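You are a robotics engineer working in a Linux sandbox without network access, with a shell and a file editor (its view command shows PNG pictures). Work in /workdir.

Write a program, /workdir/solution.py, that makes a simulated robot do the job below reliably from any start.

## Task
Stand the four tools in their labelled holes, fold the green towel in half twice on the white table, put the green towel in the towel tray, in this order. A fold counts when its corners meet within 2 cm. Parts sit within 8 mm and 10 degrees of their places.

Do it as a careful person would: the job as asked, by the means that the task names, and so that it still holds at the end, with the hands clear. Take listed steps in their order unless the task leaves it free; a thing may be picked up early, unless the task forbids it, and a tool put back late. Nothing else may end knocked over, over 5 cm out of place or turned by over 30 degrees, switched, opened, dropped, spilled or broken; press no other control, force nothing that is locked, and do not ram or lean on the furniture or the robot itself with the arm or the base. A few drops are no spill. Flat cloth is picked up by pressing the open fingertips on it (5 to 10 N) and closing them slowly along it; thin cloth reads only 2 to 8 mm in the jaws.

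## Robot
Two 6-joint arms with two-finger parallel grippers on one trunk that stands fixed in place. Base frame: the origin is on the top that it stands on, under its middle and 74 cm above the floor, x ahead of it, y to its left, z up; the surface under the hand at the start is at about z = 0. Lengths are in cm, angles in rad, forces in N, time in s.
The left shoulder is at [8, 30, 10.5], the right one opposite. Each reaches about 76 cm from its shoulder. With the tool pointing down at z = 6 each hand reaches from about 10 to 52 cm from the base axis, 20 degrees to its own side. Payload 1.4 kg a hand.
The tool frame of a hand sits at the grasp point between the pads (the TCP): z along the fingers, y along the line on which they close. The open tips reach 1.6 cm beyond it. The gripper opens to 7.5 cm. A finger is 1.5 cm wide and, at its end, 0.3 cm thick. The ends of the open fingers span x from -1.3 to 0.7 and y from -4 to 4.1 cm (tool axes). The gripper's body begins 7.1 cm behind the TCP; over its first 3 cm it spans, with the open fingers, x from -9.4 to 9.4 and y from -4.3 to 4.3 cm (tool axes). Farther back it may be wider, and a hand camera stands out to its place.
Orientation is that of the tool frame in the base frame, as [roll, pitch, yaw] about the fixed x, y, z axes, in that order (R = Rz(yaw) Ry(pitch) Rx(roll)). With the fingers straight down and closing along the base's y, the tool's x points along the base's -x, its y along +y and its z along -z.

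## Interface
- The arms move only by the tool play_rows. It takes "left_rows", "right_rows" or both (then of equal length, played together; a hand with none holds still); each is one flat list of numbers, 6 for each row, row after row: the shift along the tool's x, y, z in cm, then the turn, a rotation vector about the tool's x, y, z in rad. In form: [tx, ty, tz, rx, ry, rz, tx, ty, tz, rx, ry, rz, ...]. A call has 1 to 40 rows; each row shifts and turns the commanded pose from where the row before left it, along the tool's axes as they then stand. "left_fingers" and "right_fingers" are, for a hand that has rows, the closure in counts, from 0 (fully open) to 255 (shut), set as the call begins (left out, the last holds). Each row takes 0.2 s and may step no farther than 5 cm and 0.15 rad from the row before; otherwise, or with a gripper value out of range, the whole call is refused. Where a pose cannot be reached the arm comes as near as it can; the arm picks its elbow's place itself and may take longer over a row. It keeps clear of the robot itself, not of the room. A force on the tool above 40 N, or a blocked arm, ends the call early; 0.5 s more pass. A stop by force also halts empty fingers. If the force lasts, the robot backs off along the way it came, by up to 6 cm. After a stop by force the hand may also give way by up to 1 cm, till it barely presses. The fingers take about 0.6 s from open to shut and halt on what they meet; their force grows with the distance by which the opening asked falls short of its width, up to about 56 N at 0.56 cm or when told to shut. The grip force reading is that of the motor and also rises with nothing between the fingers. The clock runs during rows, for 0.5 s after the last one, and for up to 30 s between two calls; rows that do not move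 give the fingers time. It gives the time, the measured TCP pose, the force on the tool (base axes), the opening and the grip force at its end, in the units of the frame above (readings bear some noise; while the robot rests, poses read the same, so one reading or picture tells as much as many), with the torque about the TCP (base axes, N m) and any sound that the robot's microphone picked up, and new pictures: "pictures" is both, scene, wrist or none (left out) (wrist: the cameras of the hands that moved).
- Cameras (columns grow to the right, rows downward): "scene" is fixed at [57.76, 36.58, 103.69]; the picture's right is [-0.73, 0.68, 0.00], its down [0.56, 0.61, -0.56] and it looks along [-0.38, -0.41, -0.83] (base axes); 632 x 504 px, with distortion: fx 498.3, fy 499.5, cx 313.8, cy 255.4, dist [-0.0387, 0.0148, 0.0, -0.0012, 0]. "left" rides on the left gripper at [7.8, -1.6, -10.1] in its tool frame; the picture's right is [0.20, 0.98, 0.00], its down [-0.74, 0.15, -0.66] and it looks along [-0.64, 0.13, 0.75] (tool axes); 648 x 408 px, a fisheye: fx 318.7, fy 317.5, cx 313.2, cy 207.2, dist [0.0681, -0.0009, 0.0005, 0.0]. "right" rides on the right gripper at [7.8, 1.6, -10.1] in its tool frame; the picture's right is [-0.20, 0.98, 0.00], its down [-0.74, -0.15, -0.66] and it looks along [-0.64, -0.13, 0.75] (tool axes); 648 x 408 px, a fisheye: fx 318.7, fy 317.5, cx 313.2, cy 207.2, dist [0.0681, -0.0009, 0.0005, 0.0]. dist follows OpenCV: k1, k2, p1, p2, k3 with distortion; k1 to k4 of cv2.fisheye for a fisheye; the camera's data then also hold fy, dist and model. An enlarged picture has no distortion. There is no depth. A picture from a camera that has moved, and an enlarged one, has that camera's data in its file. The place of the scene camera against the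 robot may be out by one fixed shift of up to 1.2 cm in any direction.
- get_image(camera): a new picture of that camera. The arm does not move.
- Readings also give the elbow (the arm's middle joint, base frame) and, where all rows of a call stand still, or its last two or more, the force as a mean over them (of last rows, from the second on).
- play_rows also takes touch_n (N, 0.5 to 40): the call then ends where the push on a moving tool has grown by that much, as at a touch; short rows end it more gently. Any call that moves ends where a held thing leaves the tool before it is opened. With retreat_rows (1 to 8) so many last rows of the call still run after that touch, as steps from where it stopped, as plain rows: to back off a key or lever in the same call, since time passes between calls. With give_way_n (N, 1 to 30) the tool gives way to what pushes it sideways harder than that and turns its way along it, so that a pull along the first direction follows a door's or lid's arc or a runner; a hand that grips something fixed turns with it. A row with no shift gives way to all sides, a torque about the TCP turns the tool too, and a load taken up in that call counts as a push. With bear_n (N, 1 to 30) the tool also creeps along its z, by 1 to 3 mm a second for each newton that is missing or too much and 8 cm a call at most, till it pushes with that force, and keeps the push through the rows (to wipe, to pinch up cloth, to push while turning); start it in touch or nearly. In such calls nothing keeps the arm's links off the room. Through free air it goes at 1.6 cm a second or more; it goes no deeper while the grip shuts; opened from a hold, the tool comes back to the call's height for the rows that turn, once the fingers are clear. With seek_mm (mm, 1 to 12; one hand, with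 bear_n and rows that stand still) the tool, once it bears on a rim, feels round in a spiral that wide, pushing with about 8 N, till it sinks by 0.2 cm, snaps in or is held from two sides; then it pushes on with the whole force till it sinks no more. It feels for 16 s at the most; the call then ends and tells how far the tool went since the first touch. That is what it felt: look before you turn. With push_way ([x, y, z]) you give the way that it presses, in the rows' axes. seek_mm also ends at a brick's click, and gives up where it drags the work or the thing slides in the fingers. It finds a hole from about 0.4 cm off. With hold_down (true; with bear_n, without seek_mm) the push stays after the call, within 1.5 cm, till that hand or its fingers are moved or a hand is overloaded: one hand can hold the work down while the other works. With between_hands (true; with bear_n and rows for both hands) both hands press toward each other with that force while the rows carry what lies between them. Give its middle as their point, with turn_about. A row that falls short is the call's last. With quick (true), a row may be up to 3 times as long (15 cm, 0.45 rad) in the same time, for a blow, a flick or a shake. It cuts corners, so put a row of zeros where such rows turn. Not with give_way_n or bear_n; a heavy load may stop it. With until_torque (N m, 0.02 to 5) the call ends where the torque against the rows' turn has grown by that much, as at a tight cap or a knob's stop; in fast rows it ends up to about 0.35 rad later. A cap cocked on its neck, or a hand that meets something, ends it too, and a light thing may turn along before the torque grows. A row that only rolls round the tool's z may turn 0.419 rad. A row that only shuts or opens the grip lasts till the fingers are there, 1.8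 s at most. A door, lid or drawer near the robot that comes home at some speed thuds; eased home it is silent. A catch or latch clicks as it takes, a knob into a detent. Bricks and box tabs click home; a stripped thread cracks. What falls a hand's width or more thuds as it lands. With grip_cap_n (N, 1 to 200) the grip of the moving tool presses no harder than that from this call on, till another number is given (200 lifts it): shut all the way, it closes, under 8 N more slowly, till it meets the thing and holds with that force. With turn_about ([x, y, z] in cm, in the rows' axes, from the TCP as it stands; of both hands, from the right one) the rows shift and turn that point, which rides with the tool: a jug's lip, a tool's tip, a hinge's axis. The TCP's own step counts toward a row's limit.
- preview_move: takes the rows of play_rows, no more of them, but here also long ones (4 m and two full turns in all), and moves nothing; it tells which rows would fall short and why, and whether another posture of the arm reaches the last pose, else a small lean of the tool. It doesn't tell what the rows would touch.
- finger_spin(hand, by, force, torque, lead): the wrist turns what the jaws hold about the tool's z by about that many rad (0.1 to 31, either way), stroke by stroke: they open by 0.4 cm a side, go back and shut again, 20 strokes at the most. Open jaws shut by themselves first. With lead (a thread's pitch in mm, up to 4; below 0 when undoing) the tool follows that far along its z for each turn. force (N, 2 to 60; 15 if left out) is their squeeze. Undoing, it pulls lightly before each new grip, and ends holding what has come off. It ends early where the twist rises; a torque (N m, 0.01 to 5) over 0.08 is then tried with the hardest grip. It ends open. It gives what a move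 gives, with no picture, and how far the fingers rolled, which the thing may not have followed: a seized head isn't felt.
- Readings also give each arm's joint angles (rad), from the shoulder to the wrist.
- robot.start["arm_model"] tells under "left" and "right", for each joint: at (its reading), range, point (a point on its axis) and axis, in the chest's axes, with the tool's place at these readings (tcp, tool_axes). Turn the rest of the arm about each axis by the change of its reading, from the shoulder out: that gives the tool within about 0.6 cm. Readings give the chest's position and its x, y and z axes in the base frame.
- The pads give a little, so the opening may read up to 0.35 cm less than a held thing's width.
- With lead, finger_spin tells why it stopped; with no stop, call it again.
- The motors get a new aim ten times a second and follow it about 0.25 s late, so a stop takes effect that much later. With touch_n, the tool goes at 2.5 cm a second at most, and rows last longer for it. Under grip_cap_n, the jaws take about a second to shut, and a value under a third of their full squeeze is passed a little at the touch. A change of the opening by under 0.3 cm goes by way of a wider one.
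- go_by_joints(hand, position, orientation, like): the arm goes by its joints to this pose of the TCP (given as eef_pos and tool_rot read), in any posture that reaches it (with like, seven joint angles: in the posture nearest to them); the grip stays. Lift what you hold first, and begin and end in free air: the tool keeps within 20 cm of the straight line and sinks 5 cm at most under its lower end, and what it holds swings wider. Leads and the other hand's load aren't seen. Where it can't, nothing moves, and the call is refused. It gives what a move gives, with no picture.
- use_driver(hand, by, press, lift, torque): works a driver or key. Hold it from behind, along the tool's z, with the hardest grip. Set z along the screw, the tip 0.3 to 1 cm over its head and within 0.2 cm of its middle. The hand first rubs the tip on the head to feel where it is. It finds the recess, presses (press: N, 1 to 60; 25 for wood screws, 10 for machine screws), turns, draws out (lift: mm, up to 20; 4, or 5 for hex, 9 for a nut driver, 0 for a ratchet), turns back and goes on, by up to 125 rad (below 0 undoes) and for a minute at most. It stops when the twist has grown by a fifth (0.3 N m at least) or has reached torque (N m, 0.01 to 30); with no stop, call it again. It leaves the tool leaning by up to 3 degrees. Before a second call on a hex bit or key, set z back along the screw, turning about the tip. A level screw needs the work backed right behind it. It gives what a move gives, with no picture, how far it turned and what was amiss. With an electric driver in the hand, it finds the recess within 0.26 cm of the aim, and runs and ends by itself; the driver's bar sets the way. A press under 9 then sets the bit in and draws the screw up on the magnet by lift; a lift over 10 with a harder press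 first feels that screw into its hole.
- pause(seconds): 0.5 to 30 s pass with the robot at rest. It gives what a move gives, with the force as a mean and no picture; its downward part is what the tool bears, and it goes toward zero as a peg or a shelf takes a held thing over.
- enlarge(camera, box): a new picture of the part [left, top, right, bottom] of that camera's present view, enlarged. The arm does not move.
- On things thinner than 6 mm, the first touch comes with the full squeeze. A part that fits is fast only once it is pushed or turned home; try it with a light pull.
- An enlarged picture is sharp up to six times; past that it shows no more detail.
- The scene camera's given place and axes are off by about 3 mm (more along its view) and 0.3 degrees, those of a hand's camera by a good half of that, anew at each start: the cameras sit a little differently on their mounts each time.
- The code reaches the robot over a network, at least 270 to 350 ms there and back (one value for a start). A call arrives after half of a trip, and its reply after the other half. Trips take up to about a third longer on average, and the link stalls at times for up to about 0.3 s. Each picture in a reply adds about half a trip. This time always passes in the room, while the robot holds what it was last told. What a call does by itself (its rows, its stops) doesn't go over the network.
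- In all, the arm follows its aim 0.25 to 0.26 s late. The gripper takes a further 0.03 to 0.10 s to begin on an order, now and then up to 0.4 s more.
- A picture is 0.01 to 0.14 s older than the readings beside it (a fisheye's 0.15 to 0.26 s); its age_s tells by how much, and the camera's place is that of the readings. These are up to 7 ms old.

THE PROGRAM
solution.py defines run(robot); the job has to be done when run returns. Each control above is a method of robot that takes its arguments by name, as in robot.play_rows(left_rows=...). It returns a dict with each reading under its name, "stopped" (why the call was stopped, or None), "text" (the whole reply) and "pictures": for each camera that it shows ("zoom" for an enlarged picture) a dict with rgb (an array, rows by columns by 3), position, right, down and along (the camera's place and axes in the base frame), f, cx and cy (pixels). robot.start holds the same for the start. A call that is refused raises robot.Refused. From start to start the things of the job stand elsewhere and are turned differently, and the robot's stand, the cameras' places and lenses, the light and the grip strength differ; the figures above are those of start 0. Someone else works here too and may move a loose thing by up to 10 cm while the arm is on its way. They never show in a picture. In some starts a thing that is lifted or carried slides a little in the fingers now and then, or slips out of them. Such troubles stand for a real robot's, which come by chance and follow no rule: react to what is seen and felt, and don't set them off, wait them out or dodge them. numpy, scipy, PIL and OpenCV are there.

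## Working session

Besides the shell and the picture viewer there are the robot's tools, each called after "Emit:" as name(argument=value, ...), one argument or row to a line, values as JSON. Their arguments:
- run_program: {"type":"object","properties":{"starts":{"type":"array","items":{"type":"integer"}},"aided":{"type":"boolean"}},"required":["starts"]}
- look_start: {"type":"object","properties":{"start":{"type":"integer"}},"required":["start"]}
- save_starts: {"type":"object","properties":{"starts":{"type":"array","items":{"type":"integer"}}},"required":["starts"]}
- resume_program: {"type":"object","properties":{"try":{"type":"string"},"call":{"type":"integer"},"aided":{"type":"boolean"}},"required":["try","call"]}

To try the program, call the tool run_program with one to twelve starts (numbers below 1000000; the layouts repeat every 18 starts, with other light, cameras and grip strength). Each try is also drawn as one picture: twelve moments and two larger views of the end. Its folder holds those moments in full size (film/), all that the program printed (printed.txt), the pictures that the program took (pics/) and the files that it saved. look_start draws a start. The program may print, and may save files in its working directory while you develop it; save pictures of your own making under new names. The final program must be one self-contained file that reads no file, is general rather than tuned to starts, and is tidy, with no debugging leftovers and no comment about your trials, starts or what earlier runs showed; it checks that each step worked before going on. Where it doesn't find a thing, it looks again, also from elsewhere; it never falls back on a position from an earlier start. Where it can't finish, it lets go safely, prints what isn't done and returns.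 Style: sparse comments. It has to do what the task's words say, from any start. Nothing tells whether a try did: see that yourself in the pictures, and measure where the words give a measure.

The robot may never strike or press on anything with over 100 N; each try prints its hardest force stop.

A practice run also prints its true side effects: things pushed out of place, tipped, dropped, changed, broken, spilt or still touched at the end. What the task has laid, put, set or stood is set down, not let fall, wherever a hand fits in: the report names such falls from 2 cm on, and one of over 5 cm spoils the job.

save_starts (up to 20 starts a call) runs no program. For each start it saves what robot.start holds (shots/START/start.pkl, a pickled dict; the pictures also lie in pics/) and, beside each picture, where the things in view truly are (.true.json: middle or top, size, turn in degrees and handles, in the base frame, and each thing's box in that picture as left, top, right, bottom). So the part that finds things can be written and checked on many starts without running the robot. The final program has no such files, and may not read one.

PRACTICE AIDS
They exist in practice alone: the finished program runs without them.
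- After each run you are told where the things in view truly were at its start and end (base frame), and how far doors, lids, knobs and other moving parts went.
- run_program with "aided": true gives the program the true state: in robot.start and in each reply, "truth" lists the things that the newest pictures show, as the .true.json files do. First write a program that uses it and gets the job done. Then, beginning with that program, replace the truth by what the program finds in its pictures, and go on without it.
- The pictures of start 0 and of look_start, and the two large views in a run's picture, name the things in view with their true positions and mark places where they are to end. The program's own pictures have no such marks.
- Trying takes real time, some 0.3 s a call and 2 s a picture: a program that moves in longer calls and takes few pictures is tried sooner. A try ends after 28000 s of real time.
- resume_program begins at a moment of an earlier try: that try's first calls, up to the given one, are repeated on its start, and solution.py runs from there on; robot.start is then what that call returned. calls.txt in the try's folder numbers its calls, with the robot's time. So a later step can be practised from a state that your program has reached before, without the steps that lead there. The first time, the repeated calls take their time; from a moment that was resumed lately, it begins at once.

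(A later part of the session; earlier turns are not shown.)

```bash
cd /workdir; cat src/55_tray.py src/60_cloth.py src/70_hands.py dev/log.py dev/e5.py dev/e6.py dev/e7.py dev/e3.py build.py
```

```text
# Tray frame: on the table under its middle, x along its length.
TRAY_HALF, TRAY_HEIGHT, TRAY_FLOOR = vec(13.0, 10.7), 2.5, 0.4
TRAY = box_corners([0, 0, TRAY_HEIGHT / 2], at(TRAY_HALF, TRAY_HEIGHT / 2))
QUADRANTS = np.array([[1, 1, 0], [-1, 1, 0], [-1, -1, 0], [1, -1, 0]])


def tray_contrast(view, shade, middles, yaw, gap):
    """How much darker it is inside the tray's outline than outside, for each place of its middle."""
    corners = (QUADRANTS * at(TRAY_HALF, 0)) @ turn(UP * yaw).T
    sides = []
    for a, b in zip(corners, np.roll(corners, 1, 0)):
        edge, outward = middles[:, None] + np.linspace(a, b, 14)[2:-2], unit(a + b)
        edge[..., 2] = TRAY_HEIGHT * ((view.pos - edge) @ outward < 0)
        steps = sample(shade, view.project(edge + gap * outward)) - sample(shade, view.project(edge - gap * outward))
        sides.append(np.nan_to_num(np.tanh(steps / 0.8) * view.shows(view.project(edge), 8)).mean(1))
    return np.mean(sides, 0)


def find_tray(view):
    shade = np.log(cv2.GaussianBlur(view.rgb.mean(2).astype(np.float32), (0, 0), 0.7) + 6)
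    shade[view.blind | grown(colour_mask(view, "green"), 2)] = np.nan
    middles, yaws = Map(TABLE_LOW + 9, TABLE_HIGH - 6, 1.2).points(), np.arange(0, np.pi, 0.08)
    for gap in (1.0, 0.5, 0.3):
        scores = np.array([tray_contrast(view, shade, middles, yaw, gap) for yaw in yaws])
        turned, placed = np.unravel_index(np.argmax(scores), scores.shape)
        middle, yaw = middles[placed], yaws[turned]
        middles, yaws = Map(middle - gap, middle + gap, gap / 5).points(), yaw + gap * np.linspace(-0.08, 0.08, 9)
    note("tray", middle, np.degrees(yaw), scores.max())
    return Pose(middle, turn(UP * wrap(yaw, np.pi))) if scores.max() > 0.38 else None


TOWEL_SHORT, TOWEL_LONG = 28.0, 39.0
TOWEL_DIAGONAL = np.hypot(TOWEL_SHORT, TOWEL_LONG)
TABLE = Map(TABLE_LOW, TABLE_HIGH + [3, 0], 0.2)


def green_in(view):
    return (grown(colour_mask(view, "green"), 3) & colour_mask(view, "green", 0.8)).astype(np.float32)


class Corner:
    def __init__(self, pos, inward, angle, index):
        self.pos, self.inward, self.angle, self.index = pos, inward, angle, index

    def inset(self, distance):
        return self.pos + distance * self.inward


class Shape:
    """The towel's outline on the table."""

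    def __init__(self, mask):
        self.mask = mask
        self.area = mask.sum() * TABLE.cell ** 2
        self.middle = at(TABLE.xy[mask].mean(0), 0)
        rim = ndimage.gaussian_filter1d(TABLE.low + outline(mask)[:, ::-1] * TABLE.cell, 1.0, axis=0, mode="wrap")
        run = np.r_[0, np.cumsum(np.linalg.norm(np.diff(rim, axis=0), axis=1))]
        steps = np.arange(0, run[-1], 0.2)
        self.rim = np.c_[np.interp(steps, run, rim[:, 0]), np.interp(steps, run, rim[:, 1]), 0 * steps]

    def corners(self, widest=2.4):
        """The outline's outward bends, each with the angle between its sides."""
        before, after = (unit(np.roll(self.rim, steps, 0) - self.rim) for steps in (18, -18))
        angles = np.arccos(np.clip((before * after).sum(1), -1, 1))
        sharpest = np.flatnonzero((angles == ndimage.minimum_filter1d(angles, 25, mode="wrap")) & (angles < widest))
        found = [Corner(self.rim[i], unit(before[i] + after[i]), angles[i], i) for i in sharpest]
        return [corner for corner in found if self.covers(corner.inset(0.7))]

    def covers(self, point):
        return bool(ndimage.map_coordinates(self.mask, TABLE.cells(point)[:, None], order=0)[0])

    def offset_in(self, view, point, level, slack=2.5):
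        """How far off the outline around the point appears in a hand's picture, or None if it looks different."""
        near = Map(point - 4 - slack, point + 4 + slack, 0.1)
        margin = int(slack / near.cell)
        known = near.picture(view, level, (~view.blind).astype(np.float32))
        seen = (2 * near.picture(view, level, green_in(view)) - 1) * known
        expected = 2 * sample(self.mask.astype(np.float32), TABLE.cells(near.xy)[..., ::-1]) - 1
        weight = np.exp(-((near.xy - point[:2]) ** 2).sum(-1) / 18).astype(np.float32)
        inner = np.s_[margin:-margin, margin:-margin]
        match = cv2.matchTemplate(seen, (expected * weight)[inner], cv2.TM_CCORR)
        match /= cv2.matchTemplate(known, weight[inner], cv2.TM_CCORR) + 1
        shifts = (np.moveaxis(np.indices(match.shape), 0, -1) - margin) * near.cell
        best = np.unravel_index(np.argmax(match - 0.003 * (shifts ** 2).sum(-1)), match.shape)
        note("match", shifts[best], match[best])
        return at(shifts[best], 0) if match[best] > 0.75 and abs(shifts[best]).max() < slack - 0.15 else None


def find_towel(view):
    found = blobs(closed(TABLE.picture(view, 0.2, green_in(view)) > 0.5, 1), 40 / TABLE.cell ** 2)
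    return Shape(ndimage.binary_fill_holes(found[0])) if found else None


TIP = vec(0.2, 0, 1.6)


def tip_of(arm):
    return arm.pose.to_world(TIP)


def reaching(arm, point, yaw, tilt=0.0):
    """The hand with its fingertips at the point, tipped outward as far as it has to be; None if out of reach."""
    outward = bearing(point - arm.base)
    rot = pointing(outward + np.clip(wrap(yaw - outward), -1.7, 1.7), tilt)
    return arm.eased(Pose(point - rot @ TIP, rot), 0.06, TIP)


class Hands:
    """Pinches, moves and releases cloth."""

    def __init__(self, rig, obstacles):
        self.rig, self.obstacles = rig, obstacles
        self.levels, self.yaws = dict.fromkeys(rig.arms, 0.0), dict.fromkeys(rig.arms, 0.0)

    def other(self, arm):
        return self.rig.left if arm is self.rig.right else self.rig.right

    def around(self, arm, other_pose=None):
        centres, radii = all_balls(self.other(arm), other_pose or self.other(arm).pose)
        return self.obstacles + [lambda points: (cdist(points, centres) - radii).min(1) - 1.0]

    def pinch(self, arm, shape, point, yaw=None, tilt=0.0, jaws=3.0, press=8, lean=0.0):
        rig = self.rig
        self.yaws[arm] = bearing(point - arm.base) if yaw is None else yaw
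        rot = pointing(self.yaws[arm], tilt)
        rot = turn(lean * heading(self.yaws[arm])) @ rot
        down = (-UP @ rot).tolist()

        def at_height(spot, height):
            return Pose(at(spot, self.levels[arm] + height) - rot @ TIP, rot)

        above = reaching(arm, point + 8 * UP, self.yaws[arm], tilt)
        rig.travel(Space(arm, self.around(arm), max(jaws, arm.opening)), above, jaws=jaws)
        rig.go(arm, arm.eased(at_height(point, 4), 0.03, TIP), step=1.5, rest=1)
        view = rig.hand_view(arm)
        for attempt in range(2):
            offset = shape.offset_in(view, point, self.levels[arm] + 0.1)
            if offset is None:
                raise Failed("the towel is no longer as it was")
            if attempt and norm((tip_of(arm) - point - offset)[:2]) < 0.95:
                break
            if attempt:
                rig.go(arm, arm.pose.raised(1.2), step=0.6)
            rig.go(arm, at_height(point + offset, 1.2), step=1.2)
            rig.settle({arm: at_height(point + offset, 1.2)}, 0.2)
            rig.go(arm, arm.pose, rest=10, bear_n=press, push_way=down)
            self.levels[arm] = np.clip(tip_of(arm)[2] - 0.15, -1.2, 1.2)
            note("touch", arm.name, tip_of(arm) - point - offset, arm.force)
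        rig.go(arm, arm.pose, rest=6, bear_n=press, push_way=down, jaws=0, grip_cap_n=7)
        note("shut", arm.opening)
        rig.go(arm, arm.pose, rest=1, jaws=0, grip_cap_n=200)
        note("pinched", arm.name, arm.opening, tip_of(arm), np.degrees(arm.pose.rot[2, :2]), arm.force, towel_truth())
        rig.go(arm, arm.pose.raised(3.5), step=1.2)
        return offset

    def carry(self, tracks, yaws=None, step=2.0, **options):
        """Moves the fingertips through the points in step with each other, turning the hands to the yaws on the way."""
        tracks = {arm: np.array([tip_of(arm), *points]) for arm, points in tracks.items()}
        run = np.r_[0, np.cumsum(np.max([np.linalg.norm(np.diff(t, axis=0), axis=1) for t in tracks.values()], 0))]
        marks = np.linspace(0, run[-1], int(run[-1] / step) + 2)[1:]
        paths = {}
        for arm, track in tracks.items():
            points = np.transpose([np.interp(marks, run, axis) for axis in track.T])
            turns = np.interp(marks, run[[0, -1]], [self.yaws[arm], (yaws or self.yaws)[arm]])
            paths[arm], self.yaws[arm] = [reaching(arm, *way) for way in zip(points, turns)], turns[-1]
            if not all(paths[arm]):
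                raise Failed(f"the {arm.name} hand cannot reach far enough")
        reply = self.rig.move(paths, step=1.5 * step, **options)
        note("carried", [(tip_of(arm), arm.opening) for arm in tracks]) if VERBOSE else 0
        return reply

    def release(self, *arms, jaws=3.0):
        self.rig.move({arm: [arm.pose] for arm in arms}, jaws=jaws, rest=2)
        self.carry({arm: [tip_of(arm) + 6 * UP] for arm in arms})

    def look(self, arms=None):
        for arm in self.rig.arms if arms is None else arms:
            self.rig.stand_aside(arm, Map([18, -54], [50, 6], 5.0).points(), self.around(arm))
        return find_towel(self.rig.zoom(box_corners([32, -22, 0], [20, 32, 0])))


import pickle as _pk, time as _tm, os as _os, traceback as _tb
np.set_printoptions(precision=2, suppress=True, linewidth=200)
TRUTH = {}
class Logged:
    def __init__(self, robot):
        self._r = robot; self.start = robot.start; self.Refused = robot.Refused; self.n = 0
        self.f = open('log.pkl', 'wb'); self._put('start', {}, robot.start); self.clock = 0
    def _put(self, name, kw, r):
        for t in r.get('truth') or []: TRUTH[t['name']] = t
        self.clock = r.get('clock', getattr(self, 'clock', 0))
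        rr = dict(r)
        rr['pictures'] = {c: {**p, 'rgb': cv2.imencode('.png', p['rgb'], [cv2.IMWRITE_PNG_COMPRESSION, 1])[1]} for c, p in (r.get('pictures') or {}).items()}
        _pk.dump((self.n, name, kw, rr), self.f); self.f.flush()
    def __getattr__(self, name):
        def f(**kw):
            self.n += 1
            r = getattr(self._r, name)(**kw)
            self._put(name, kw, r)
            short = [l for l in r['text'].split('\n') if 'out of reach' in l or 'sound' in l or 'left the' in l]
            if (r['stopped'] and 'touch_n' not in kw) or short: print('   !', self.n, r['stopped'], short)
            return r
        return f
def note(*a):
    print('[%d %.0fs]' % (ROBOT.n, ROBOT.clock), *[round(float(x), 3) if isinstance(x, (float, np.floating)) else x for x in a])
def towel_truth():
    t = TRUTH.get('green towel')
    return (t['own_corners'], t['lies_open'], t['top_z']) if t else None
def truth_of(tool):
    for k, t in TRUTH.items():
        if tool.name in k: return t['centre'], t['tilt'], t['foot_top_z'][0]
def dev_setup(robot):
    if 'scene' not in robot.start['pictures']: robot.start['pictures'] = robot.get_image(camera='scene')['pictures']
    rig = Rig(robot)
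    if robot.start['clock'] < 1: rig.move({a: [a.eased(a.pose.raised(h)) for h in (3, 6)] for a in rig.arms})
    for a in rig.arms:
        if a.opening > 1.5: rig.stand_aside(a, [a.base + [x, y, 0] for x in (-3, 3) for y in (-9, -6, 6, 9)])
    rig.calibrate_scene()
    return rig
RACK_DEV = [rod([15.5, y, 0], [15.5, y, h], r) for y, h, r in ((-53.2, 10.5, 1.8), (-48.4, 8.5, 1.3), (-43.8, 7, 1), (-39.3, 12.6, 1.2))] + [block(Pose([15.5, -46.45, 0], np.eye(3)), RACK_SOLIDS[1][0])]

def show(s):
    cs = s.corners(); note(round(s.area), [(np.round(c.pos[:2], 1).tolist(), round(np.degrees(c.angle))) for c in cs], towel_truth()); return cs
def dev_hands(rig):
    H = Hands(rig, RACK_DEV)
    for a in rig.arms: H.yaws[a] = a.joints[0] - a.joints[5]
    return H
VERBOSE = False
def show(s):
    cs = s.corners(); note(round(s.area), [(np.round(c.pos[:2], 1).tolist(), round(np.degrees(c.angle))) for c in cs]); return cs
def run(robot):
    rig = dev_setup(robot); L, R = rig.arms; H = Hands(rig, RACK_DEV)
    A, B = L, R; H.yaws[L] = -0.8
    length = 31
    for cycle in range(4):
        sg = -1 if A is R else 1; p0 = vec(29, -1, 0) if A is R else vec(27, -20, 0); u = unit([0.3, sg, 0])
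        for k in range(3):
            H.carry({A: [tip_of(A) + 3 * UP, p0 + (length + 7) * UP]}, {A: -sg * 0.8}, rest=3)
            H.carry({A: [p0 + length * (u * dy + z * UP) for dy, z in ((.15, .98), (.45, .8), (.85, .6), (.87, .5))]}, {A: sg * 0.1})
            s = H.look([B]); cs = show(s)
            c = min(cs, key=lambda c: c.pos @ u + 3 * abs(c.angle - 1.5))
            length = min(47, 1.14 * norm(c.pos - tip_of(A))); note("length", length)
            if (c.pos - p0) @ u > 9: continue
            H.pinch(B, s, c.inset(2.2))
            if B.opening > 0.08: break
            H.release(B); H.look([B])
        assert B.opening > 0.08
        d = norm(tip_of(L) - tip_of(R)); note("distance", d)
        H.carry({L: [tip_of(L) + 8 * UP, vec(32, 10, 32)], R: [tip_of(R) + 8 * UP, vec(32, 10 - d + 1, 32)]}, rest=3)
        for i in range(6):
            rig.hand_view(R)
            r = H.carry({R: [at(tip_of(R), 31.5) - [0, 2.0, 0]]}, step=0.3, touch_n=6)
            note("stretch", norm(tip_of(L) - tip_of(R)), r["stopped"], L.force, R.force, L.opening)
            if r["stopped"] or norm(tip_of(L) - tip_of(R)) > 46: break
        rig.hand_view(R); rig.zoom(box_corners([32, -13, 16], [8, 28, 18]))
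        d = norm(tip_of(L) - tip_of(R)) - 1
        assert min(L.opening, R.opening) > 0.08
        if d > 41.5: break
        rig.go(A, A.pose, jaws=3, rest=2)
        H.carry({A: [vec(24, sg * 35, 30)]})
        A, B, length = B, A, 46
    way = [(26, 28), (34, 19), (45, 8), (47, 0.8)]
    H.carry({L: [vec(x, -1, z) for x, z in way], R: [vec(x, -1 - d, z) for x, z in way]})
    s = H.look([]); cs = show(s)
    rig.scene_view()
def run(robot):
    rig = dev_setup(robot); L, R = rig.arms; H = dev_hands(rig)
    H.carry({L: [tip_of(L) + [-11, 1, 1]], R: [tip_of(R) + [-2, 2, 1]]})
    H.release(L)
    for lean in (0, -0.04, 0.04, -0.08):
        s = H.look([L]); cs = show(s)
        c = max([c for c in cs if c.pos[0] > 30], key=lambda c: c.pos[1])
        H.pinch(L, s, c.inset(2.8), yaw=bearing(c.pos - L.base) - 1.6, lean=lean)
        if L.opening > 0.08: break
        H.release(L)
    else: return
    H.carry({L: [tip_of(L) + 10 * UP, vec(26, 1, 33)], R: [tip_of(R) + 10 * UP, vec(26, -33, 33)]}, {L: H.yaws[L] + 0.6, R: 1.39}, rest=3)
    rig.zoom(box_corners([26, -17, 16], [8, 26, 18]))
    way = [(20, 31), (20, 27), (23, 23), (31, 17), (39, 9), (43.5, 3), (44, 0.5)]
    H.carry({L: [vec(x, 1, z) for x, z in way], R: [vec(x, -33, z) for x, z in way]})
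    s = H.look([]); cs = show(s)
    rig.hand_view(L); rig.hand_view(R)
    H.release(L, R)
    rig.hand_view(L); rig.hand_view(R)
    s = H.look(); cs = show(s)
def run(robot):
    rig = dev_setup(robot); L, R = rig.arms; H = dev_hands(rig)
    def go(way, d=34, **k): H.carry({L: [vec(x, 1, z) for x, z in way], R: [vec(x, 1 - d, z) for x, z in way]}, **k)
    def rep(name): print('RES', name, towel_truth()); rig.zoom(box_corners([33, -16, 0], [19, 25, 0]))
    back = [(46, 27), (43, 23), (35, 17), (26, 9), (21, 3), (20.5, 1)]
    fwd = [(20, 27), (23, 23), (31, 17), (39, 9), (43.5, 3), (44, 1)]
    go([(46, 31)], rest=5); go(back); rep('back slow')
    go([(30, 20), (46, 31)], rest=5); go([(40, 25), (30, 18), (21, 6), (20.5, 1)], step=3.3); rep('back 3.3')
    go([(30, 20), (46, 30)], rest=5); go([(40, 25), (21, 6), (20.5, 3)], step=8, swing=0.4, quick=True); rep('back quick')
    go([(30, 20), (20, 31)], rest=5); go(fwd); rep('fwd slow')
    go([(30, 20), (20, 30)], rest=5); go([(26, 25), (43, 6), (44, 3)], step=8, swing=0.4, quick=True); rep('fwd quick')
    go([(40, 20), (46, 31), (54, 30), (54, 12), (47, 5), (21, 3), (20.5, 0.5)]); rep('edge')
    rig.hand_view(L); rig.hand_view(R)
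    H.release(L, R)
    rig.hand_view(L); rig.hand_view(R)
    s = H.look(); cs = show(s)
def run(robot):
    rig = Rig(robot)
    rig.move({a: [a.eased(a.pose.raised(h)) for h in (3, 6)] for a in rig.arms})
    for a in rig.arms:
        rig.stand_aside(a, [a.base + [x, y, 0] for x in (-3, 3) for y in (-9, -6, 6, 9)])
    rig.calibrate_scene()
    job = ToolJob(rig)
    try: job.run()
    finally:
        print(' ' * 1500); print(job.undone())
        for k, t in TRUTH.items():
            if 'tilt' in t and 'plug' not in k and 'motor' not in k: print(k, t['centre'], t['tilt'], t['foot_top_z'])
import glob,sys,re
# build.py final | build.py dev [experiment file]
src=''.join(open(f).read() for f in sorted(glob.glob('/workdir/src/*.py')))
if sys.argv[1]=='final':
    src=''.join(l for l in src.splitlines(True) if not re.match(r'\s*note\(',l) and not l.rstrip().endswith('#DEV'))
    src=src.rstrip()+'\n'
else:
    src+=open('/workdir/dev/log.py').read()
    if len(sys.argv)>2: src+='\n'+open(sys.argv[2]).read()
    src+='''
_run = run
def run(robot):
    global ROBOT
    ROBOT = Logged(robot); t = _tm.time()
    try: _run(ROBOT)
    finally: print('real time %.0f cpu %.0f' % (_tm.time() - t, _tm.process_time()))
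'''
compile(src,'solution.py','exec')
open('/workdir/solution.py','w').write(src)
```

```bash
cd /workdir; cat src/40_things.py src/50_tools.py
```

```text
class Tool:
    """Its frame sits in the middle of its foot, z along the tool."""

    def __init__(self, name, colour, radius, length, solids, grip, hole):
        self.name, self.colour, self.radius, self.length = name, colour, radius, length
        self.solids, self.grip, self.hole = solids, grip, hole
        self.points = np.vstack([points for points, _ in solids])
        self.colour_middle = np.mean(next(points for points, coloured in solids if coloured), 0)


CLEANER = Tool("plate cleaner", "teal", 1.75, 11.6,
               [(lathe((0, 1.5), (0.3, 1.75), (4.15, 1.75)), 0), (lathe((4.15, 1.75), (7.1, 1.75)), 1),
                (lathe((7.1, 1.75), (7.7, 1.7), (8.3, 1.35), (8.7, 0.9)), 0), (lathe((8.7, 0.92), (10.05, 0.92)), 1),
                (lathe((10.05, 0.33), (11.3, 0.33), (11.6, 0.1)), 1)], 7.0, 0)
GLUE = Tool("bed glue", "purple", 1.3, 9.2,
            [(lathe((0, 1.3), (1.4, 1.3)), 0), (lathe((1.4, 1.3), (9.05, 1.3), (9.2, 1.15)), 1)], 7.6, 1)
NEEDLES = Tool("needle tube", "orange", 0.9, 7.4,
               [(lathe((0, 0.75), (0.15, 0.9), (6.35, 0.9)), 1), (lathe((6.35, 0.95), (7.4, 0.95)), 0)], 6.3, 2)
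BRUSH = Tool("brush", "red", 0.7, 13.0,
             [(lathe((0, 0.55), (0.15, 0.7), (9.0, 0.7)), 1), (box_corners([-0.35, 0, 11], [0.35, 0.65, 2]), 1),
              (box_corners([0.6, 0, 11.15], [0.6, 0.5, 1.65]), 0)], 7.5, 3)
TOOLS = (NEEDLES, GLUE, CLEANER, BRUSH)

# Rack frame: on the table under the block's middle, x toward the labels, y from the widest hole to the narrowest.
RACK_TOP, HOLE_DEPTH = 3.4, 3.0
HOLES = np.array([[0, y, RACK_TOP] for y in (-6.72, -1.87, 2.63, 7.03)])
HOLE_RADII = (1.9, 1.45, 1.06, 0.86)
RACK_SOLIDS = [(box_corners([0.95, 0, 0.15], [3.38, 9.75, 0.15]), 1),
               (np.vstack([box_corners([0, 0, RACK_TOP / 2], half + (RACK_TOP / 2,))
                           for half in ((2.4, 8.95), (2.1, 9.25))]), 1)]


def lying(foot, direction):
    along = heading(direction)
    return Pose(foot, np.column_stack([UP, np.cross(along, UP), along]))


def is_standing(pose):
    return pose.rot[2, 2] > 0.7


def hidden_by(view, others, point):
    """What the hand, and those tools that are nearer than the point, may hide."""
    masks = [grown(view.covered_by(pose.to_world(tool.points)), 0.4 * view.scale(pose.pos))
             for tool, pose in others.items() if norm((pose.pos - view.pos)[:2]) < norm((point - view.pos)[:2])]
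    return np.any(masks + [view.blind], 0)


def tool_cue(view, tool, point, others):
    scale = view.scale(point)
    mask = grown(colour_mask(view, tool.colour), 2 + 0.1 * scale) & colour_mask(view, tool.colour, 0.6)
    mask = closed(mask, 1 + 0.2 * scale)
    return Silhouette(view, tool.solids, mask, hidden_by(view, others, point) & ~grown(mask, 1))


def fit_tool(cue, guess, height, spread, blurs=(6, 3, 1.5)):
    """Fits the tool's pose, turning it about the point this high on its axis."""
    lift = vec(0, 0, height)
    shifted = Silhouette(cue.view, [(points - lift, coloured) for points, coloured in cue.solids], cue.mask, cue.hidden)
    pose = fit_pose([shifted], Pose(guess.to_world(lift), guess.rot), spread, blurs)
    return Pose(pose.to_world(-lift), pose.rot)


def find_tool(view, tool, others, doubt=0.0, rack=None):
    """The tool's pose on the table or the rack, or None; doubt (cm) is that of the camera's height."""
    best, least = None, 0.6
    for blob in blobs(closed(colour_mask(view, tool.colour), 3) & ~view.blind, 25)[:4]:
        pixels = pixels_of(blob)
        middle = view.on_level(pixels.mean(0), tool.colour_middle[2])
        flat = view.on_level(pixels, RACK_TOP + tool.radius)
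        if rack is None or block(rack, RACK_SOLIDS[1][0])(flat.mean(0)) > tool.radius + 0.1:
            flat = view.on_level(pixels, tool.radius)
        guesses = [] if tool is BRUSH else [Pose(at(middle, 0), np.eye(3))]
        axis = bearing(np.linalg.eigh(np.cov(flat[:, :2].T))[1][:, 1])
        for direction in (axis, axis + np.pi):
            guesses.append(lying(flat.mean(0) - tool.colour_middle[2] * heading(direction), direction))
        for guess in guesses:
            scale = view.scale(guess.pos)
            if not on_table(guess.to_world(tool.colour_middle), -3 * doubt) or len(pixels) < 1.5 * scale ** 2:
                continue
            cue = tool_cue(view, tool, guess.pos, others)
            spread = [2, 2, doubt, 0.06 * doubt, 0.06 * doubt, 0 if is_standing(guess) else 0.5]
            pose = fit_tool(cue, guess, tool.length / 2, spread, (0.6 * scale, 0.25 * scale, 1.5))
            overlap, in_sight = cue.agreement(pose)
            score = overlap + (0.08 if is_standing(pose) else 0) - max(0, 0.6 - in_sight)
            if score > least and abs(pose.pos[2] - guess.pos[2]) < 3:
                best, least = pose, score
        if least > 0.85:
            break
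    return best


def stands_in_hole(view, tool, seat, others):
    cue = tool_cue(view, tool, seat.pos, others)
    sunk, showing = (view.covered_by(seat.to_world(lathe((low, tool.radius + 0.4), (high, tool.radius + 0.4))))
                     for low, high in ((-1, HOLE_DEPTH + 1), (HOLE_DEPTH + 1, tool.length + 1)))
    cue.hidden |= sunk & ~showing
    pose = fit_tool(cue, seat, HOLE_DEPTH, [0.1, 0.1, 0.5, 0.03, 0.03, 0])
    note("in hole?", tool.name, pose.pos - seat.pos, np.degrees(pose.rot[:2, 2]), np.round(cue.agreement(pose), 2))
    return cue.agreement(pose)[0] > 0.55 and norm(pose.pos - seat.pos) < 1.5 and pose.rot[2, 2] > 0.97


def rack_cue(view, others):
    blue = ndimage.binary_fill_holes(closed(colour_mask(view, "blue"), 3))
    unsure = (hsv_of(view)[2] < 0.13) | view.blind
    for tool, pose in others.items():
        unsure |= grown(view.covered_by(pose.to_world(tool.points)), 0.8 * view.scale(pose.pos))
    return Silhouette(view, RACK_SOLIDS, blue, unsure & ~blue)


def hole_contrast(view, rack, hole, shifts):
    """How much darker it is inside the hole's rim than outside, for each shift of the hole along the rack's top."""
    shade = np.log(cv2.GaussianBlur(view.rgb[..., :2].mean(2).astype(np.float32), (0, 0), 0.7) + 6)
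    inner, outer = (view.project(rack.to_world(HOLES[hole] + shifts[:, None] + lathe((0, radius))))
                    for radius in (HOLE_RADII[hole] - 0.14, HOLE_RADII[hole] + 0.04))
    in_sight = sample(colour_mask(view, "blue").astype(np.float32), outer)
    steps = np.tanh((sample(shade, outer) - sample(shade, inner)) / 0.8)
    return (steps * in_sight).mean(1) / np.maximum(in_sight.mean(1), 0.5)


def find_hole(view, rack, hole, slack=0.5):
    steps = np.arange(-slack, slack, 0.025)
    shifts = np.array([[x, y, 0] for x in steps for y in steps])
    contrast = hole_contrast(view, rack, hole, shifts)
    shift = shifts[contrast >= contrast.max() - 0.03].mean(0)
    return rack.to_world(HOLES[hole] + shift), float(contrast.max())


def find_rack(view, others, doubt=0.0):
    cue = rack_cue(view, others)
    for blob in blobs(cue.mask & (hsv_of(view)[1] > 0.4), 200)[:3]:
        flat = view.on_level(pixels_of(blob), RACK_TOP / 2)
        if not on_table(flat.mean(0)):
            continue
        across = bearing(np.linalg.eigh(np.cov(flat[:, :2].T))[1][:, 0])
        poses = [fit_pose([cue], Pose(at(flat.mean(0), 0), turn(UP * yaw)),
                          [3, 3, doubt, 0.08 * doubt, 0.08 * doubt, 0.3], (10, 6, 3, 1.5))
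                 for yaw in (across, across + np.pi)]
        scores = [np.mean([find_hole(view, pose, hole, 0.3)[1] for hole in range(len(HOLES))]) for pose in poses]
        pose = poses[int(np.argmax(scores))]
        note("rack", pose.pos, np.round(scores, 2), cue.agreement(pose)[0])
        if cue.agreement(pose)[0] > 0.8 and max(scores) > 0.1:
            return pose
    return None


PAD = vec(-0.3, 0, 0)
TOOL_GRIP_N = 45
HOLE_SEARCH = [(0, 0), (0, 0), (-0.35, 0), (0.35, 0), (0, 0.3), (0, -0.3), (-0.7, 0), (0.7, 0),
               (-0.4, 0.35), (0.4, -0.35), (0.4, 0.35), (-0.4, -0.35), (-1.05, 0), (1.05, 0)]


def aligning(a, b):
    """The least rotation that takes direction a to direction b."""
    axis = np.cross(a, b)
    return turn(unit(axis) * np.arctan2(norm(axis), a @ b))


def tool_in_hand(pose, hand):
    return Pose(hand.to_local(pose.pos), hand.rot.T @ pose.rot)


def hand_holding(pose, held):
    rot = pose.rot @ held.rot.T
    return Pose(pose.pos - rot @ held.pos, rot)


def load_of(tool, held):
    heights = np.linspace(tool.radius, tool.length - tool.radius, 7)
    return held.to_world(heights[:, None] * UP), np.full(len(heights), tool.radius)


def upright_at(point):
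    return [Pose(point, turn(UP * yaw)) for yaw in np.radians(np.arange(0, 360, 10))]


class TopGrip:
    """Takes a standing tool from above."""

    def __init__(self, tool, yaw, tilt, cost):
        self.tool, self.yaw, self.tilt, self.cost = tool, yaw, tilt, cost
        self.jaws, self.rise = 2 * tool.radius + 2.4, tool.length - tool.grip + 3.2

    def pose(self, where, tilt=None):
        rot = pointing(self.yaw, self.tilt if tilt is None else tilt)
        return Pose(where.to_world(self.tool.grip * UP) - rot @ PAD, rot)


class SideGrip:
    """Takes a lying tool, the fingers slanting toward its foot (or its head if reversed), tips just off the table."""

    def __init__(self, tool, along, tilt, cost, lean=0.0, reverse=False):
        self.tool, self.along, self.tilt, self.cost, self.lean, self.reverse = tool, along, tilt, cost, lean, reverse
        self.jaws, self.rise = 2 * tool.radius + 2.2, tool.radius + 3.8

    def pose(self, where, tilt=None):
        yaw = bearing(where.rot[:, 2]) + (0 if self.reverse else np.pi)
        rot = turn(self.lean * where.rot[:, 2]) @ pointing(yaw, self.tilt if tilt is None else tilt)
        tips = where.to_world((self.along + 0.4) * UP) - UP * min(self.tool.radius - 0.1 - 2 * abs(self.lean), 1.2)
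        return Pose(tips - min((rot @ vec(x, 0, z) for x, z, _ in FINGER[:2]), key=lambda tip: tip[2]), rot)


class Transfer:
    """A way to move a tool: the grip, the hand's pose at the far end and the least room at either end."""

    def __init__(self, grip=None, goal=None, room=-9.0, score=-99.0):
        self.grip, self.goal, self.room, self.score = grip, goal, room, score


def best_of(transfers):
    return max(transfers, key=lambda transfer: transfer.score, default=Transfer())


class ToolJob:
    def __init__(self, rig, heap=()):
        self.rig, self.arm, self.heap = rig, rig.right, list(heap)
        self.rack, self.loose, self.placed, self.held = None, {}, {}, None
        self.handled, self.failures = [], dict.fromkeys(TOOLS, 0)

    def others(self, tool=None):
        return {other: pose for other, pose in {**self.loose, **self.placed}.items() if other is not tool}

    def obstacles(self, without=None):
        found = [rod(pose.to_world(0.5 * UP), pose.to_world((tool.length - tool.radius + 0.2) * UP), tool.radius)
                 for tool, pose in self.others(without).items()]
        return found + ([] if self.rack is None else [block(self.rack, RACK_SOLIDS[1][0])])

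    def space(self, opening, without=None, held=None):
        return Space(self.arm, self.obstacles(without) + self.heap, opening, held and load_of(without, held))

    def mouth(self, tool):
        return self.rack.to_world(HOLES[tool.hole])

    def views(self):
        """Pictures of the table with the doubt in their camera's place, the handiest first."""
        for middle, half in (((29, -41), (20, 21)), ((28, 5), (22, 28)), ((0, -45), (16, 18))):
            spots = Map(np.subtract(middle, half), np.add(middle, half), 5.0).points(2)
            self.rig.stand_aside(self.arm, spots, self.obstacles() + self.heap)
            yield self.rig.zoom(box_corners(at(middle, 5), at(half, 5))), 0.0
        for yaw, reach in ((-0.6, 22), (-1.1, 18), (0.1, 24), (0.9, 24), (-0.4, 33), (-1.7, 18)):
            lookout = Pose(self.arm.base + reach * heading(yaw) + 22 * UP, pointing(yaw, 0.4))
            self.rig.travel(self.space(FULL_OPENING), lookout, jaws=FULL_OPENING, rest=1)
            yield self.rig.hand_view(self.arm), 0.5

    def survey(self):
        """Finds the rack and every tool that is not yet in its hole."""
        self.loose = {}
        for view, doubt in self.views():
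            for tool in [tool for tool in (CLEANER, GLUE, NEEDLES, BRUSH) if tool not in self.others()]:
                seat = self.rack and Pose(self.mouth(tool) - HOLE_DEPTH * UP, np.eye(3))
                if seat and tool in self.handled and stands_in_hole(view, tool, seat, self.others()):
                    self.placed[tool] = seat
                elif (pose := find_tool(view, tool, self.others(), doubt, self.rack)) is not None:
                    self.loose[tool] = pose
            self.rack = self.rack or find_rack(view, self.others(), doubt)
            if self.rack is not None and len(self.others()) == len(TOOLS):
                break
        note("survey", {t.name: (p.to_world([0, 0, t.length / 2]), round(np.degrees(bearing(p.rot[:, 2])) + 90)) for t, p in self.loose.items()}, [t.name for t in self.placed])
        if self.rack is None:
            raise Failed("the rack is not to be seen")

    def room_to_pick(self, grip):
        grasp = grip.pose(self.loose[grip.tool])
        if min(self.arm.margin(grasp), self.arm.margin(grasp.raised(grip.rise))) < 0.04:
            return -9.0
        space = self.space(grip.jaws, grip.tool)
        return min(space.room(grasp.raised(height)) for height in (0, 2, grip.rise))

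    def best_goal(self, tool, held, places, roll=0.0):
        """The best hand pose that brings the held tool to one of the places."""
        space, options = self.space(2 * tool.radius + 1.6, tool), []
        for place in places:
            goal = hand_holding(place, held)
            depth = HOLE_DEPTH if place.pos[2] > HOLE_DEPTH else 0
            spare = min(self.arm.margin(goal.raised(height)) for height in (-depth, 1))
            if spare > 0.03:
                room = min(space.room(goal.raised(height)) for height in (0.2 - depth, -depth / 3, 1.5))
                score = min(room, 1.5) + 3 * min(spare, 0.12) - 0.2 * abs(self.arm.inverse(goal)[5] - roll)
                if not is_standing(place):
                    score -= abs(wrap(bearing(-place.rot[:, 2]) - bearing(goal.pos - self.arm.base)))
                options.append(Transfer(None, goal, room, score))
        return best_of(options)

    def plan(self, groups, places):
        """The best transfer by the roomiest grip of any of the groups."""
        options = []
        for grips in groups:
            room, grip = max(((min(self.room_to_pick(grip), 1.6), grip) for grip in grips),
                             key=lambda option: option[0] - option[1].cost)
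            if room > 0:
                where = self.loose[grip.tool]
                grasp = grip.pose(where)
                end = self.best_goal(grip.tool, tool_in_hand(where, grasp), places, self.arm.inverse(grasp)[5])
                options.append(Transfer(grip, end.goal, min(room, end.room), room - grip.cost + end.score))
        return best_of(options)

    def free_spots(self, tool):
        spots = [vec(x, y, 0) for x in range(28, 41, 4) for y in range(-48, -23, 4)]
        gaps = self.obstacles(tool) + self.heap
        return sorted(spots, key=lambda spot: 0.1 * norm(spot - [34, -38, 0]) - min(12, *(g(spot) for g in gaps)))[:2]

    def standing_places(self, tool):
        return [place for spot in self.free_spots(tool) for place in upright_at(spot)]

    def lying_places(self, tool):
        spot = self.free_spots(tool)[0] + tool.radius * UP
        inward = bearing(self.arm.base - spot) + np.linspace(-1.5, 1.5, 11)
        return [lying(spot - tool.length / 2 * heading(direction), direction) for direction in inward]

    def plan_upright(self, tool):
        """Into its hole, or first onto the table for a fallen tool that can stand there."""
        where = self.loose[tool]
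        if is_standing(where):
            outward = bearing(where.pos - self.arm.base)
            groups = [[TopGrip(tool, outward + off, tilt, 0.4 * abs(off) + 1.5 * tilt)
                       for off in np.radians(np.arange(-90, 91, 15))] for tilt in (0, 0.15, 0.3, 0.45)]
        else:
            spots = (4.8, 5.5) if tool is BRUSH else (tool.grip - 0.7,)
            groups = [[SideGrip(tool, along, tilt, 0.7 - tilt)] for tilt in (0.68, 0.6, 0.52, 0.4) for along in spots]
        direct = is_standing(where) or tool is BRUSH
        return self.plan(groups, upright_at(self.mouth(tool)) if direct else self.standing_places(tool))

    def plan_clearing(self, tool):
        """To a spot where the hand has room to take the lying tool at a slant."""
        ways = list(product((0.45, 0.3, 0.6, 0.15), (0, 0.25, -0.2, 0.5), (0, 0.14, -0.14)))
        groups = [[SideGrip(tool, tool.length * part, tilt, abs(tilt) + abs(part - 0.45) + 2 * abs(lean), lean, reverse)
                   for part, tilt, lean in ways] for reverse in (False, True)]
        return self.plan(groups, self.lying_places(tool))

    def sight_hole(self, tool, entry):
        """Where the hole is by this posture's own readings, which err alike each time."""
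        above, jaws = self.arm.eased(entry.raised(1.0), 0.02), 2 * tool.radius + 2.2
        self.rig.travel(self.space(max(jaws, self.arm.opening)), above, jaws=jaws)
        self.rig.settle({self.arm: above}, 0.5)
        view = self.rig.hand_view(self.arm)
        cue, spread = rack_cue(view, self.others()), [0.8, 0.8, 0.5, 0.03, 0.03, 0.05]
        rack = fit_pose([cue], self.rack, spread, (14, 8, 4, 2))
        found = {other.hole: find_hole(view, rack, other.hole, 0.7) for other in TOOLS if other not in self.placed}
        holes = [hole for hole, (centre, contrast) in found.items()
                 if contrast > 0.35 and view.shows(view.project(centre), 22)]
        if holes:
            marks = Landmarks(view, HOLES[holes], view.project([found[hole][0] for hole in holes]))
            rack = fit_pose([cue, marks], self.rack, spread, (3,), start=rack)
        mouth, contrast = find_hole(view, rack, tool.hole)
        note("hole", tool.name, holes, mouth - self.mouth(tool), mouth - rack.to_world(HOLES[tool.hole]), np.degrees(rack.rot[:2, 2]), contrast, np.round(cue.agreement(rack), 2))
        if contrast < 0.2:
            raise Failed(f"the hole for the {tool.name} is not to be seen")
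        return mouth, unit(mouth - view.pos), unit(UP + rack.rot[:, 2])

    def pick(self, grip):
        rig, arm, tool = self.rig, self.arm, grip.tool
        where = self.loose[tool]
        lookouts = [arm.eased(grip.pose(where, tilt).raised(grip.rise), 0.02) for tilt in (0.25, grip.tilt)]
        space = self.space(max(arm.opening, grip.jaws))
        steeper = grip.tilt > 0.35 and lookouts[0] is not None and space.room(lookouts[0]) > 1.5
        rig.travel(space, lookouts[0 if steeper else 1], jaws=grip.jaws, rest=1)
        seen = find_tool(rig.hand_view(arm), tool, self.others(tool), 0.5, self.rack)
        note("seen", tool.name, seen and (seen.to_world(tool.grip * UP) - where.to_world(tool.grip * UP), np.degrees(seen.rot[:, 2] - where.rot[:, 2])))
        if seen is None or norm(seen.pos - where.pos) > 2.5 or seen.rot[:, 2] @ where.rot[:, 2] < 0.95:
            raise Failed(f"the {tool.name} is no longer where it was")
        grasp = grip.pose(seen)
        if is_standing(where):
            rig.go(arm, grasp.raised(grip.rise - 0.5), grasp.raised(1.0), step=1.2, touch_n=12)
            rig.settle({arm: grasp}, 0.12)
        else:
            rig.go(arm, grasp.raised(grip.rise - 1.5), grasp.raised(1.0), step=1.2)
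            rig.settle({arm: grasp.raised(1.0)}, 0.15)
            if rig.go(arm, grasp.raised(-2.0 if tool.radius < 1.2 else 0), step=0.2, touch_n=4)["stopped"]:
                note("table at", arm.pose.pos - grasp.pos, arm.force)
                seen = seen.raised(arm.pose.pos[2] - grasp.pos[2])
        self.handled.append(tool)
        rig.go(arm, arm.pose, jaws=0, grip_cap_n=TOOL_GRIP_N, rest=6)
        note("gripped", arm.opening, arm.pose.pos - grasp.pos, arm.force)
        self.check_hold(tool)
        self.held = tool_in_hand(seen, arm.pose)
        del self.loose[tool]
        rig.go(arm, arm.pose.raised(3), step=1.0)

    def holds(self, tool):
        return abs(self.arm.opening + 0.1 - 2 * tool.radius) < 0.55

    def check_hold(self, tool):
        if not self.holds(tool):
            raise Failed(f"the {tool.name} is not in the fingers")

    def sight_held(self, tool):
        """Looks at how the tool sits in the fingers, which centre it between them."""
        self.check_hold(tool)
        view, hand, held = self.rig.hand_view(self.arm), self.arm.pose, self.held
        slanted = held.rot[2, 2] > -0.8
        pinch = held.to_local(vec(0, 0, 1) if slanted else PAD)[2]
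        pivot = held.to_world(pinch * UP)
        guess = held.turned(aligning(held.rot[:, 2], unit(held.rot[:, 2] * [1, 0, 1])), pivot).moved([0, -pivot[1], 0])
        view.pos, view.rot = guess.to_local(hand.to_local(view.pos)), guess.rot.T @ hand.rot.T @ view.rot
        cue = tool_cue(view, tool, np.zeros(3), {})
        spread = [0, 0.15, 0.2, 0, 0.03, 0.05] if slanted else [0.2, 0.2, 0.2, 0.015, 0.015, 0]
        seen = fit_tool(cue, Pose(np.zeros(3), np.eye(3)), pinch, spread, (10, 5, 2.5, 1.5))
        note("held", guess.pos, seen.pos, np.degrees(seen.rot[:2, 2]), np.round(cue.agreement(seen), 2))
        self.held = Pose(guess.to_world(seen.pos), guess.rot @ seen.rot) if cue.agreement(seen)[0] > 0.6 else guess

    def carry(self, tool, goal):
        self.check_hold(tool)
        self.rig.travel(self.space(self.arm.opening, tool, self.held), self.arm.eased(goal, 0.02), step=2.5, rest=1)

    def plumb(self, rot, foot, normal=UP):
        """The hand's pose, turned about as rot, with the held tool upright and its foot at this point."""
        rot = aligning(rot @ self.held.rot[:, 2], normal) @ rot
        return Pose(foot - rot @ self.held.pos, rot)

    def insert(self, tool, rot, mouth, sight, normal):
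        """A camera is least sure along its line of sight; where the foot meets the rack, that doubt is settled."""
        rig, arm = self.rig, self.arm
        self.carry(tool, self.plumb(rot, mouth + 2.2 * UP))
        across = unit(rot[:, 1] * [1, 1, 0])
        for attempt, (ahead, aside) in enumerate(HOLE_SEARCH):
            if attempt % 6 < 2:
                self.sight_held(tool)
            entry = self.plumb(rot, mouth + ahead * np.cross(across, UP) + aside * across, normal)
            if attempt == 0:
                rig.go(arm, arm.eased(entry.moved(1.5 * normal), 0.01), entry.moved(0.8 * normal), step=0.6, swing=0.05)
            rig.settle({arm: entry.moved(0.8 * normal)})
            rig.go(arm, arm.pose.moved(-(HOLE_DEPTH + 2.5) * normal), step=0.3, touch_n=8)
            depth = (entry.pos - arm.pose.pos) @ normal
            note("lowered", depth, arm.force, arm.opening, truth_of(tool))
            if attempt == 0 and depth < 1.6:
                mouth = mouth - sight * depth / (sight @ normal)
            elif 0.7 < depth < HOLE_DEPTH - 0.5:
                rig.go(arm, arm.pose, rest=10, bear_n=8, push_way=(-normal @ arm.pose.rot).tolist())
                depth = (entry.pos - arm.pose.pos) @ normal
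                note("pushed", depth, arm.pose.pos - entry.pos, arm.force, arm.opening, truth_of(tool))
            self.check_hold(tool)
            if depth > HOLE_DEPTH - 1.0:
                return
            rig.go(arm, arm.eased(arm.pose.moved((max(depth, 0) + 0.9) * normal), 0.01), step=0.6, rest=1)
        raise Failed(f"the {tool.name} does not go into its hole")

    def let_go(self):
        rig, arm = self.rig, self.arm
        self.held = None
        rig.go(arm, arm.pose, jaws=min(arm.opening + 1.6, FULL_OPENING), rest=3)
        away = UP if arm.pose.rot[2, 2] < -0.75 else unit(0.3 * UP - arm.pose.rot[:, 2])
        path = [arm.eased(arm.pose.moved(distance * away), 0.02) for distance in (1.2, 2.4, 3.6)]
        rig.go(arm, arm.pose, *takewhile(bool, path), step=1.5)

    def set_down(self, tool, goal):
        self.carry(tool, goal.raised(2.0))
        if is_standing(Pose(goal.pos, goal.rot @ self.held.rot)):
            foot = goal.to_world(self.held.pos)
            self.sight_held(tool)
            goal = self.plumb(goal.rot, foot)
            self.rig.go(self.arm, goal.raised(1.5), step=0.6, swing=0.05)
        self.rig.go(self.arm, goal.raised(-1.8), step=0.25, touch_n=4)
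        note("set down", self.arm.pose.pos - goal.pos, truth_of(tool))
        self.let_go()

    def free_hand(self, tool):
        """Sets down what is still in the fingers."""
        if self.held is None or not self.holds(tool):
            return self.let_go()
        ends = [] if tool is BRUSH else [self.best_goal(tool, self.held, self.standing_places(tool))]
        if not ends or ends[0].room < 0.3:
            ends.append(self.best_goal(tool, self.held, self.lying_places(tool)))
        if best_of(ends).goal is None:
            raise Failed(f"there is no place to set the {tool.name} down")
        self.set_down(tool, best_of(ends).goal)

    def choose(self):
        """Tools on the rack come first, then standing ones, since they are in the way of the others."""
        def rank(tool):
            where = self.loose[tool]
            return self.failures[tool] // 2, where.pos[2] < RACK_TOP, not is_standing(where), tool is BRUSH

        plans = {}
        for tool in [tool for tool in TOOLS if tool in self.loose and rank(tool) == min(map(rank, self.loose))]:
            plans[tool] = self.plan_upright(tool)
            if plans[tool].room > 0.9:
                break
        return max(plans.items(), key=lambda item: item[1].room)

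    def advance(self, tool, plan):
        standing = is_standing(self.loose[tool])
        note("plan", tool.name, plan.room, plan.grip and {k: round(v, 2) for k, v in vars(plan.grip).items() if k != "tool"}, plan.goal and self.arm.inverse(plan.goal))
        direct = standing or tool is BRUSH
        if not standing and plan.room < 0.9 and self.handled.count(tool) % 3 < 2:
            clearing = self.plan_clearing(tool)
            note("clearing", clearing.room, clearing.grip and {k: round(v, 2) for k, v in vars(clearing.grip).items() if k != "tool"})
            if clearing.room > plan.room:
                plan, direct = clearing, False
        if plan.room < 0.1:
            raise Failed(f"there is no room to move the {tool.name}")
        if not direct:
            self.pick(plan.grip)
            return self.set_down(tool, plan.goal)
        hole = self.sight_hole(tool, plan.goal)
        self.pick(plan.grip)
        self.insert(tool, plan.goal.rot, *hole)
        seat = Pose(self.arm.pose.to_world(self.held.pos), self.arm.pose.rot @ self.held.rot)
        self.let_go()
        if not stands_in_hole(self.rig.hand_view(self.arm), tool, seat, self.others()):
            self.loose[tool] = seat
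            raise Failed(f"the {tool.name} does not seem to stand in its hole")
        self.placed[tool] = Pose(self.mouth(tool) - HOLE_DEPTH * UP, aligning(seat.rot[:, 2], UP) @ seat.rot)

    def run(self):
        for _ in range(20):
            if len(self.placed) < len(TOOLS):
                self.survey()
            if not self.loose or min(self.failures[tool] for tool in self.loose) >= 5:
                break
            tool, plan = self.choose()
            try:
                self.advance(tool, plan)
            except Failed as problem:
                print("Trying again:", problem)
                self.failures[tool] += 1
                self.free_hand(tool)

    def undone(self):
        return [f"the {tool.name} is not in its hole" for tool in TOOLS if tool not in self.placed]
```

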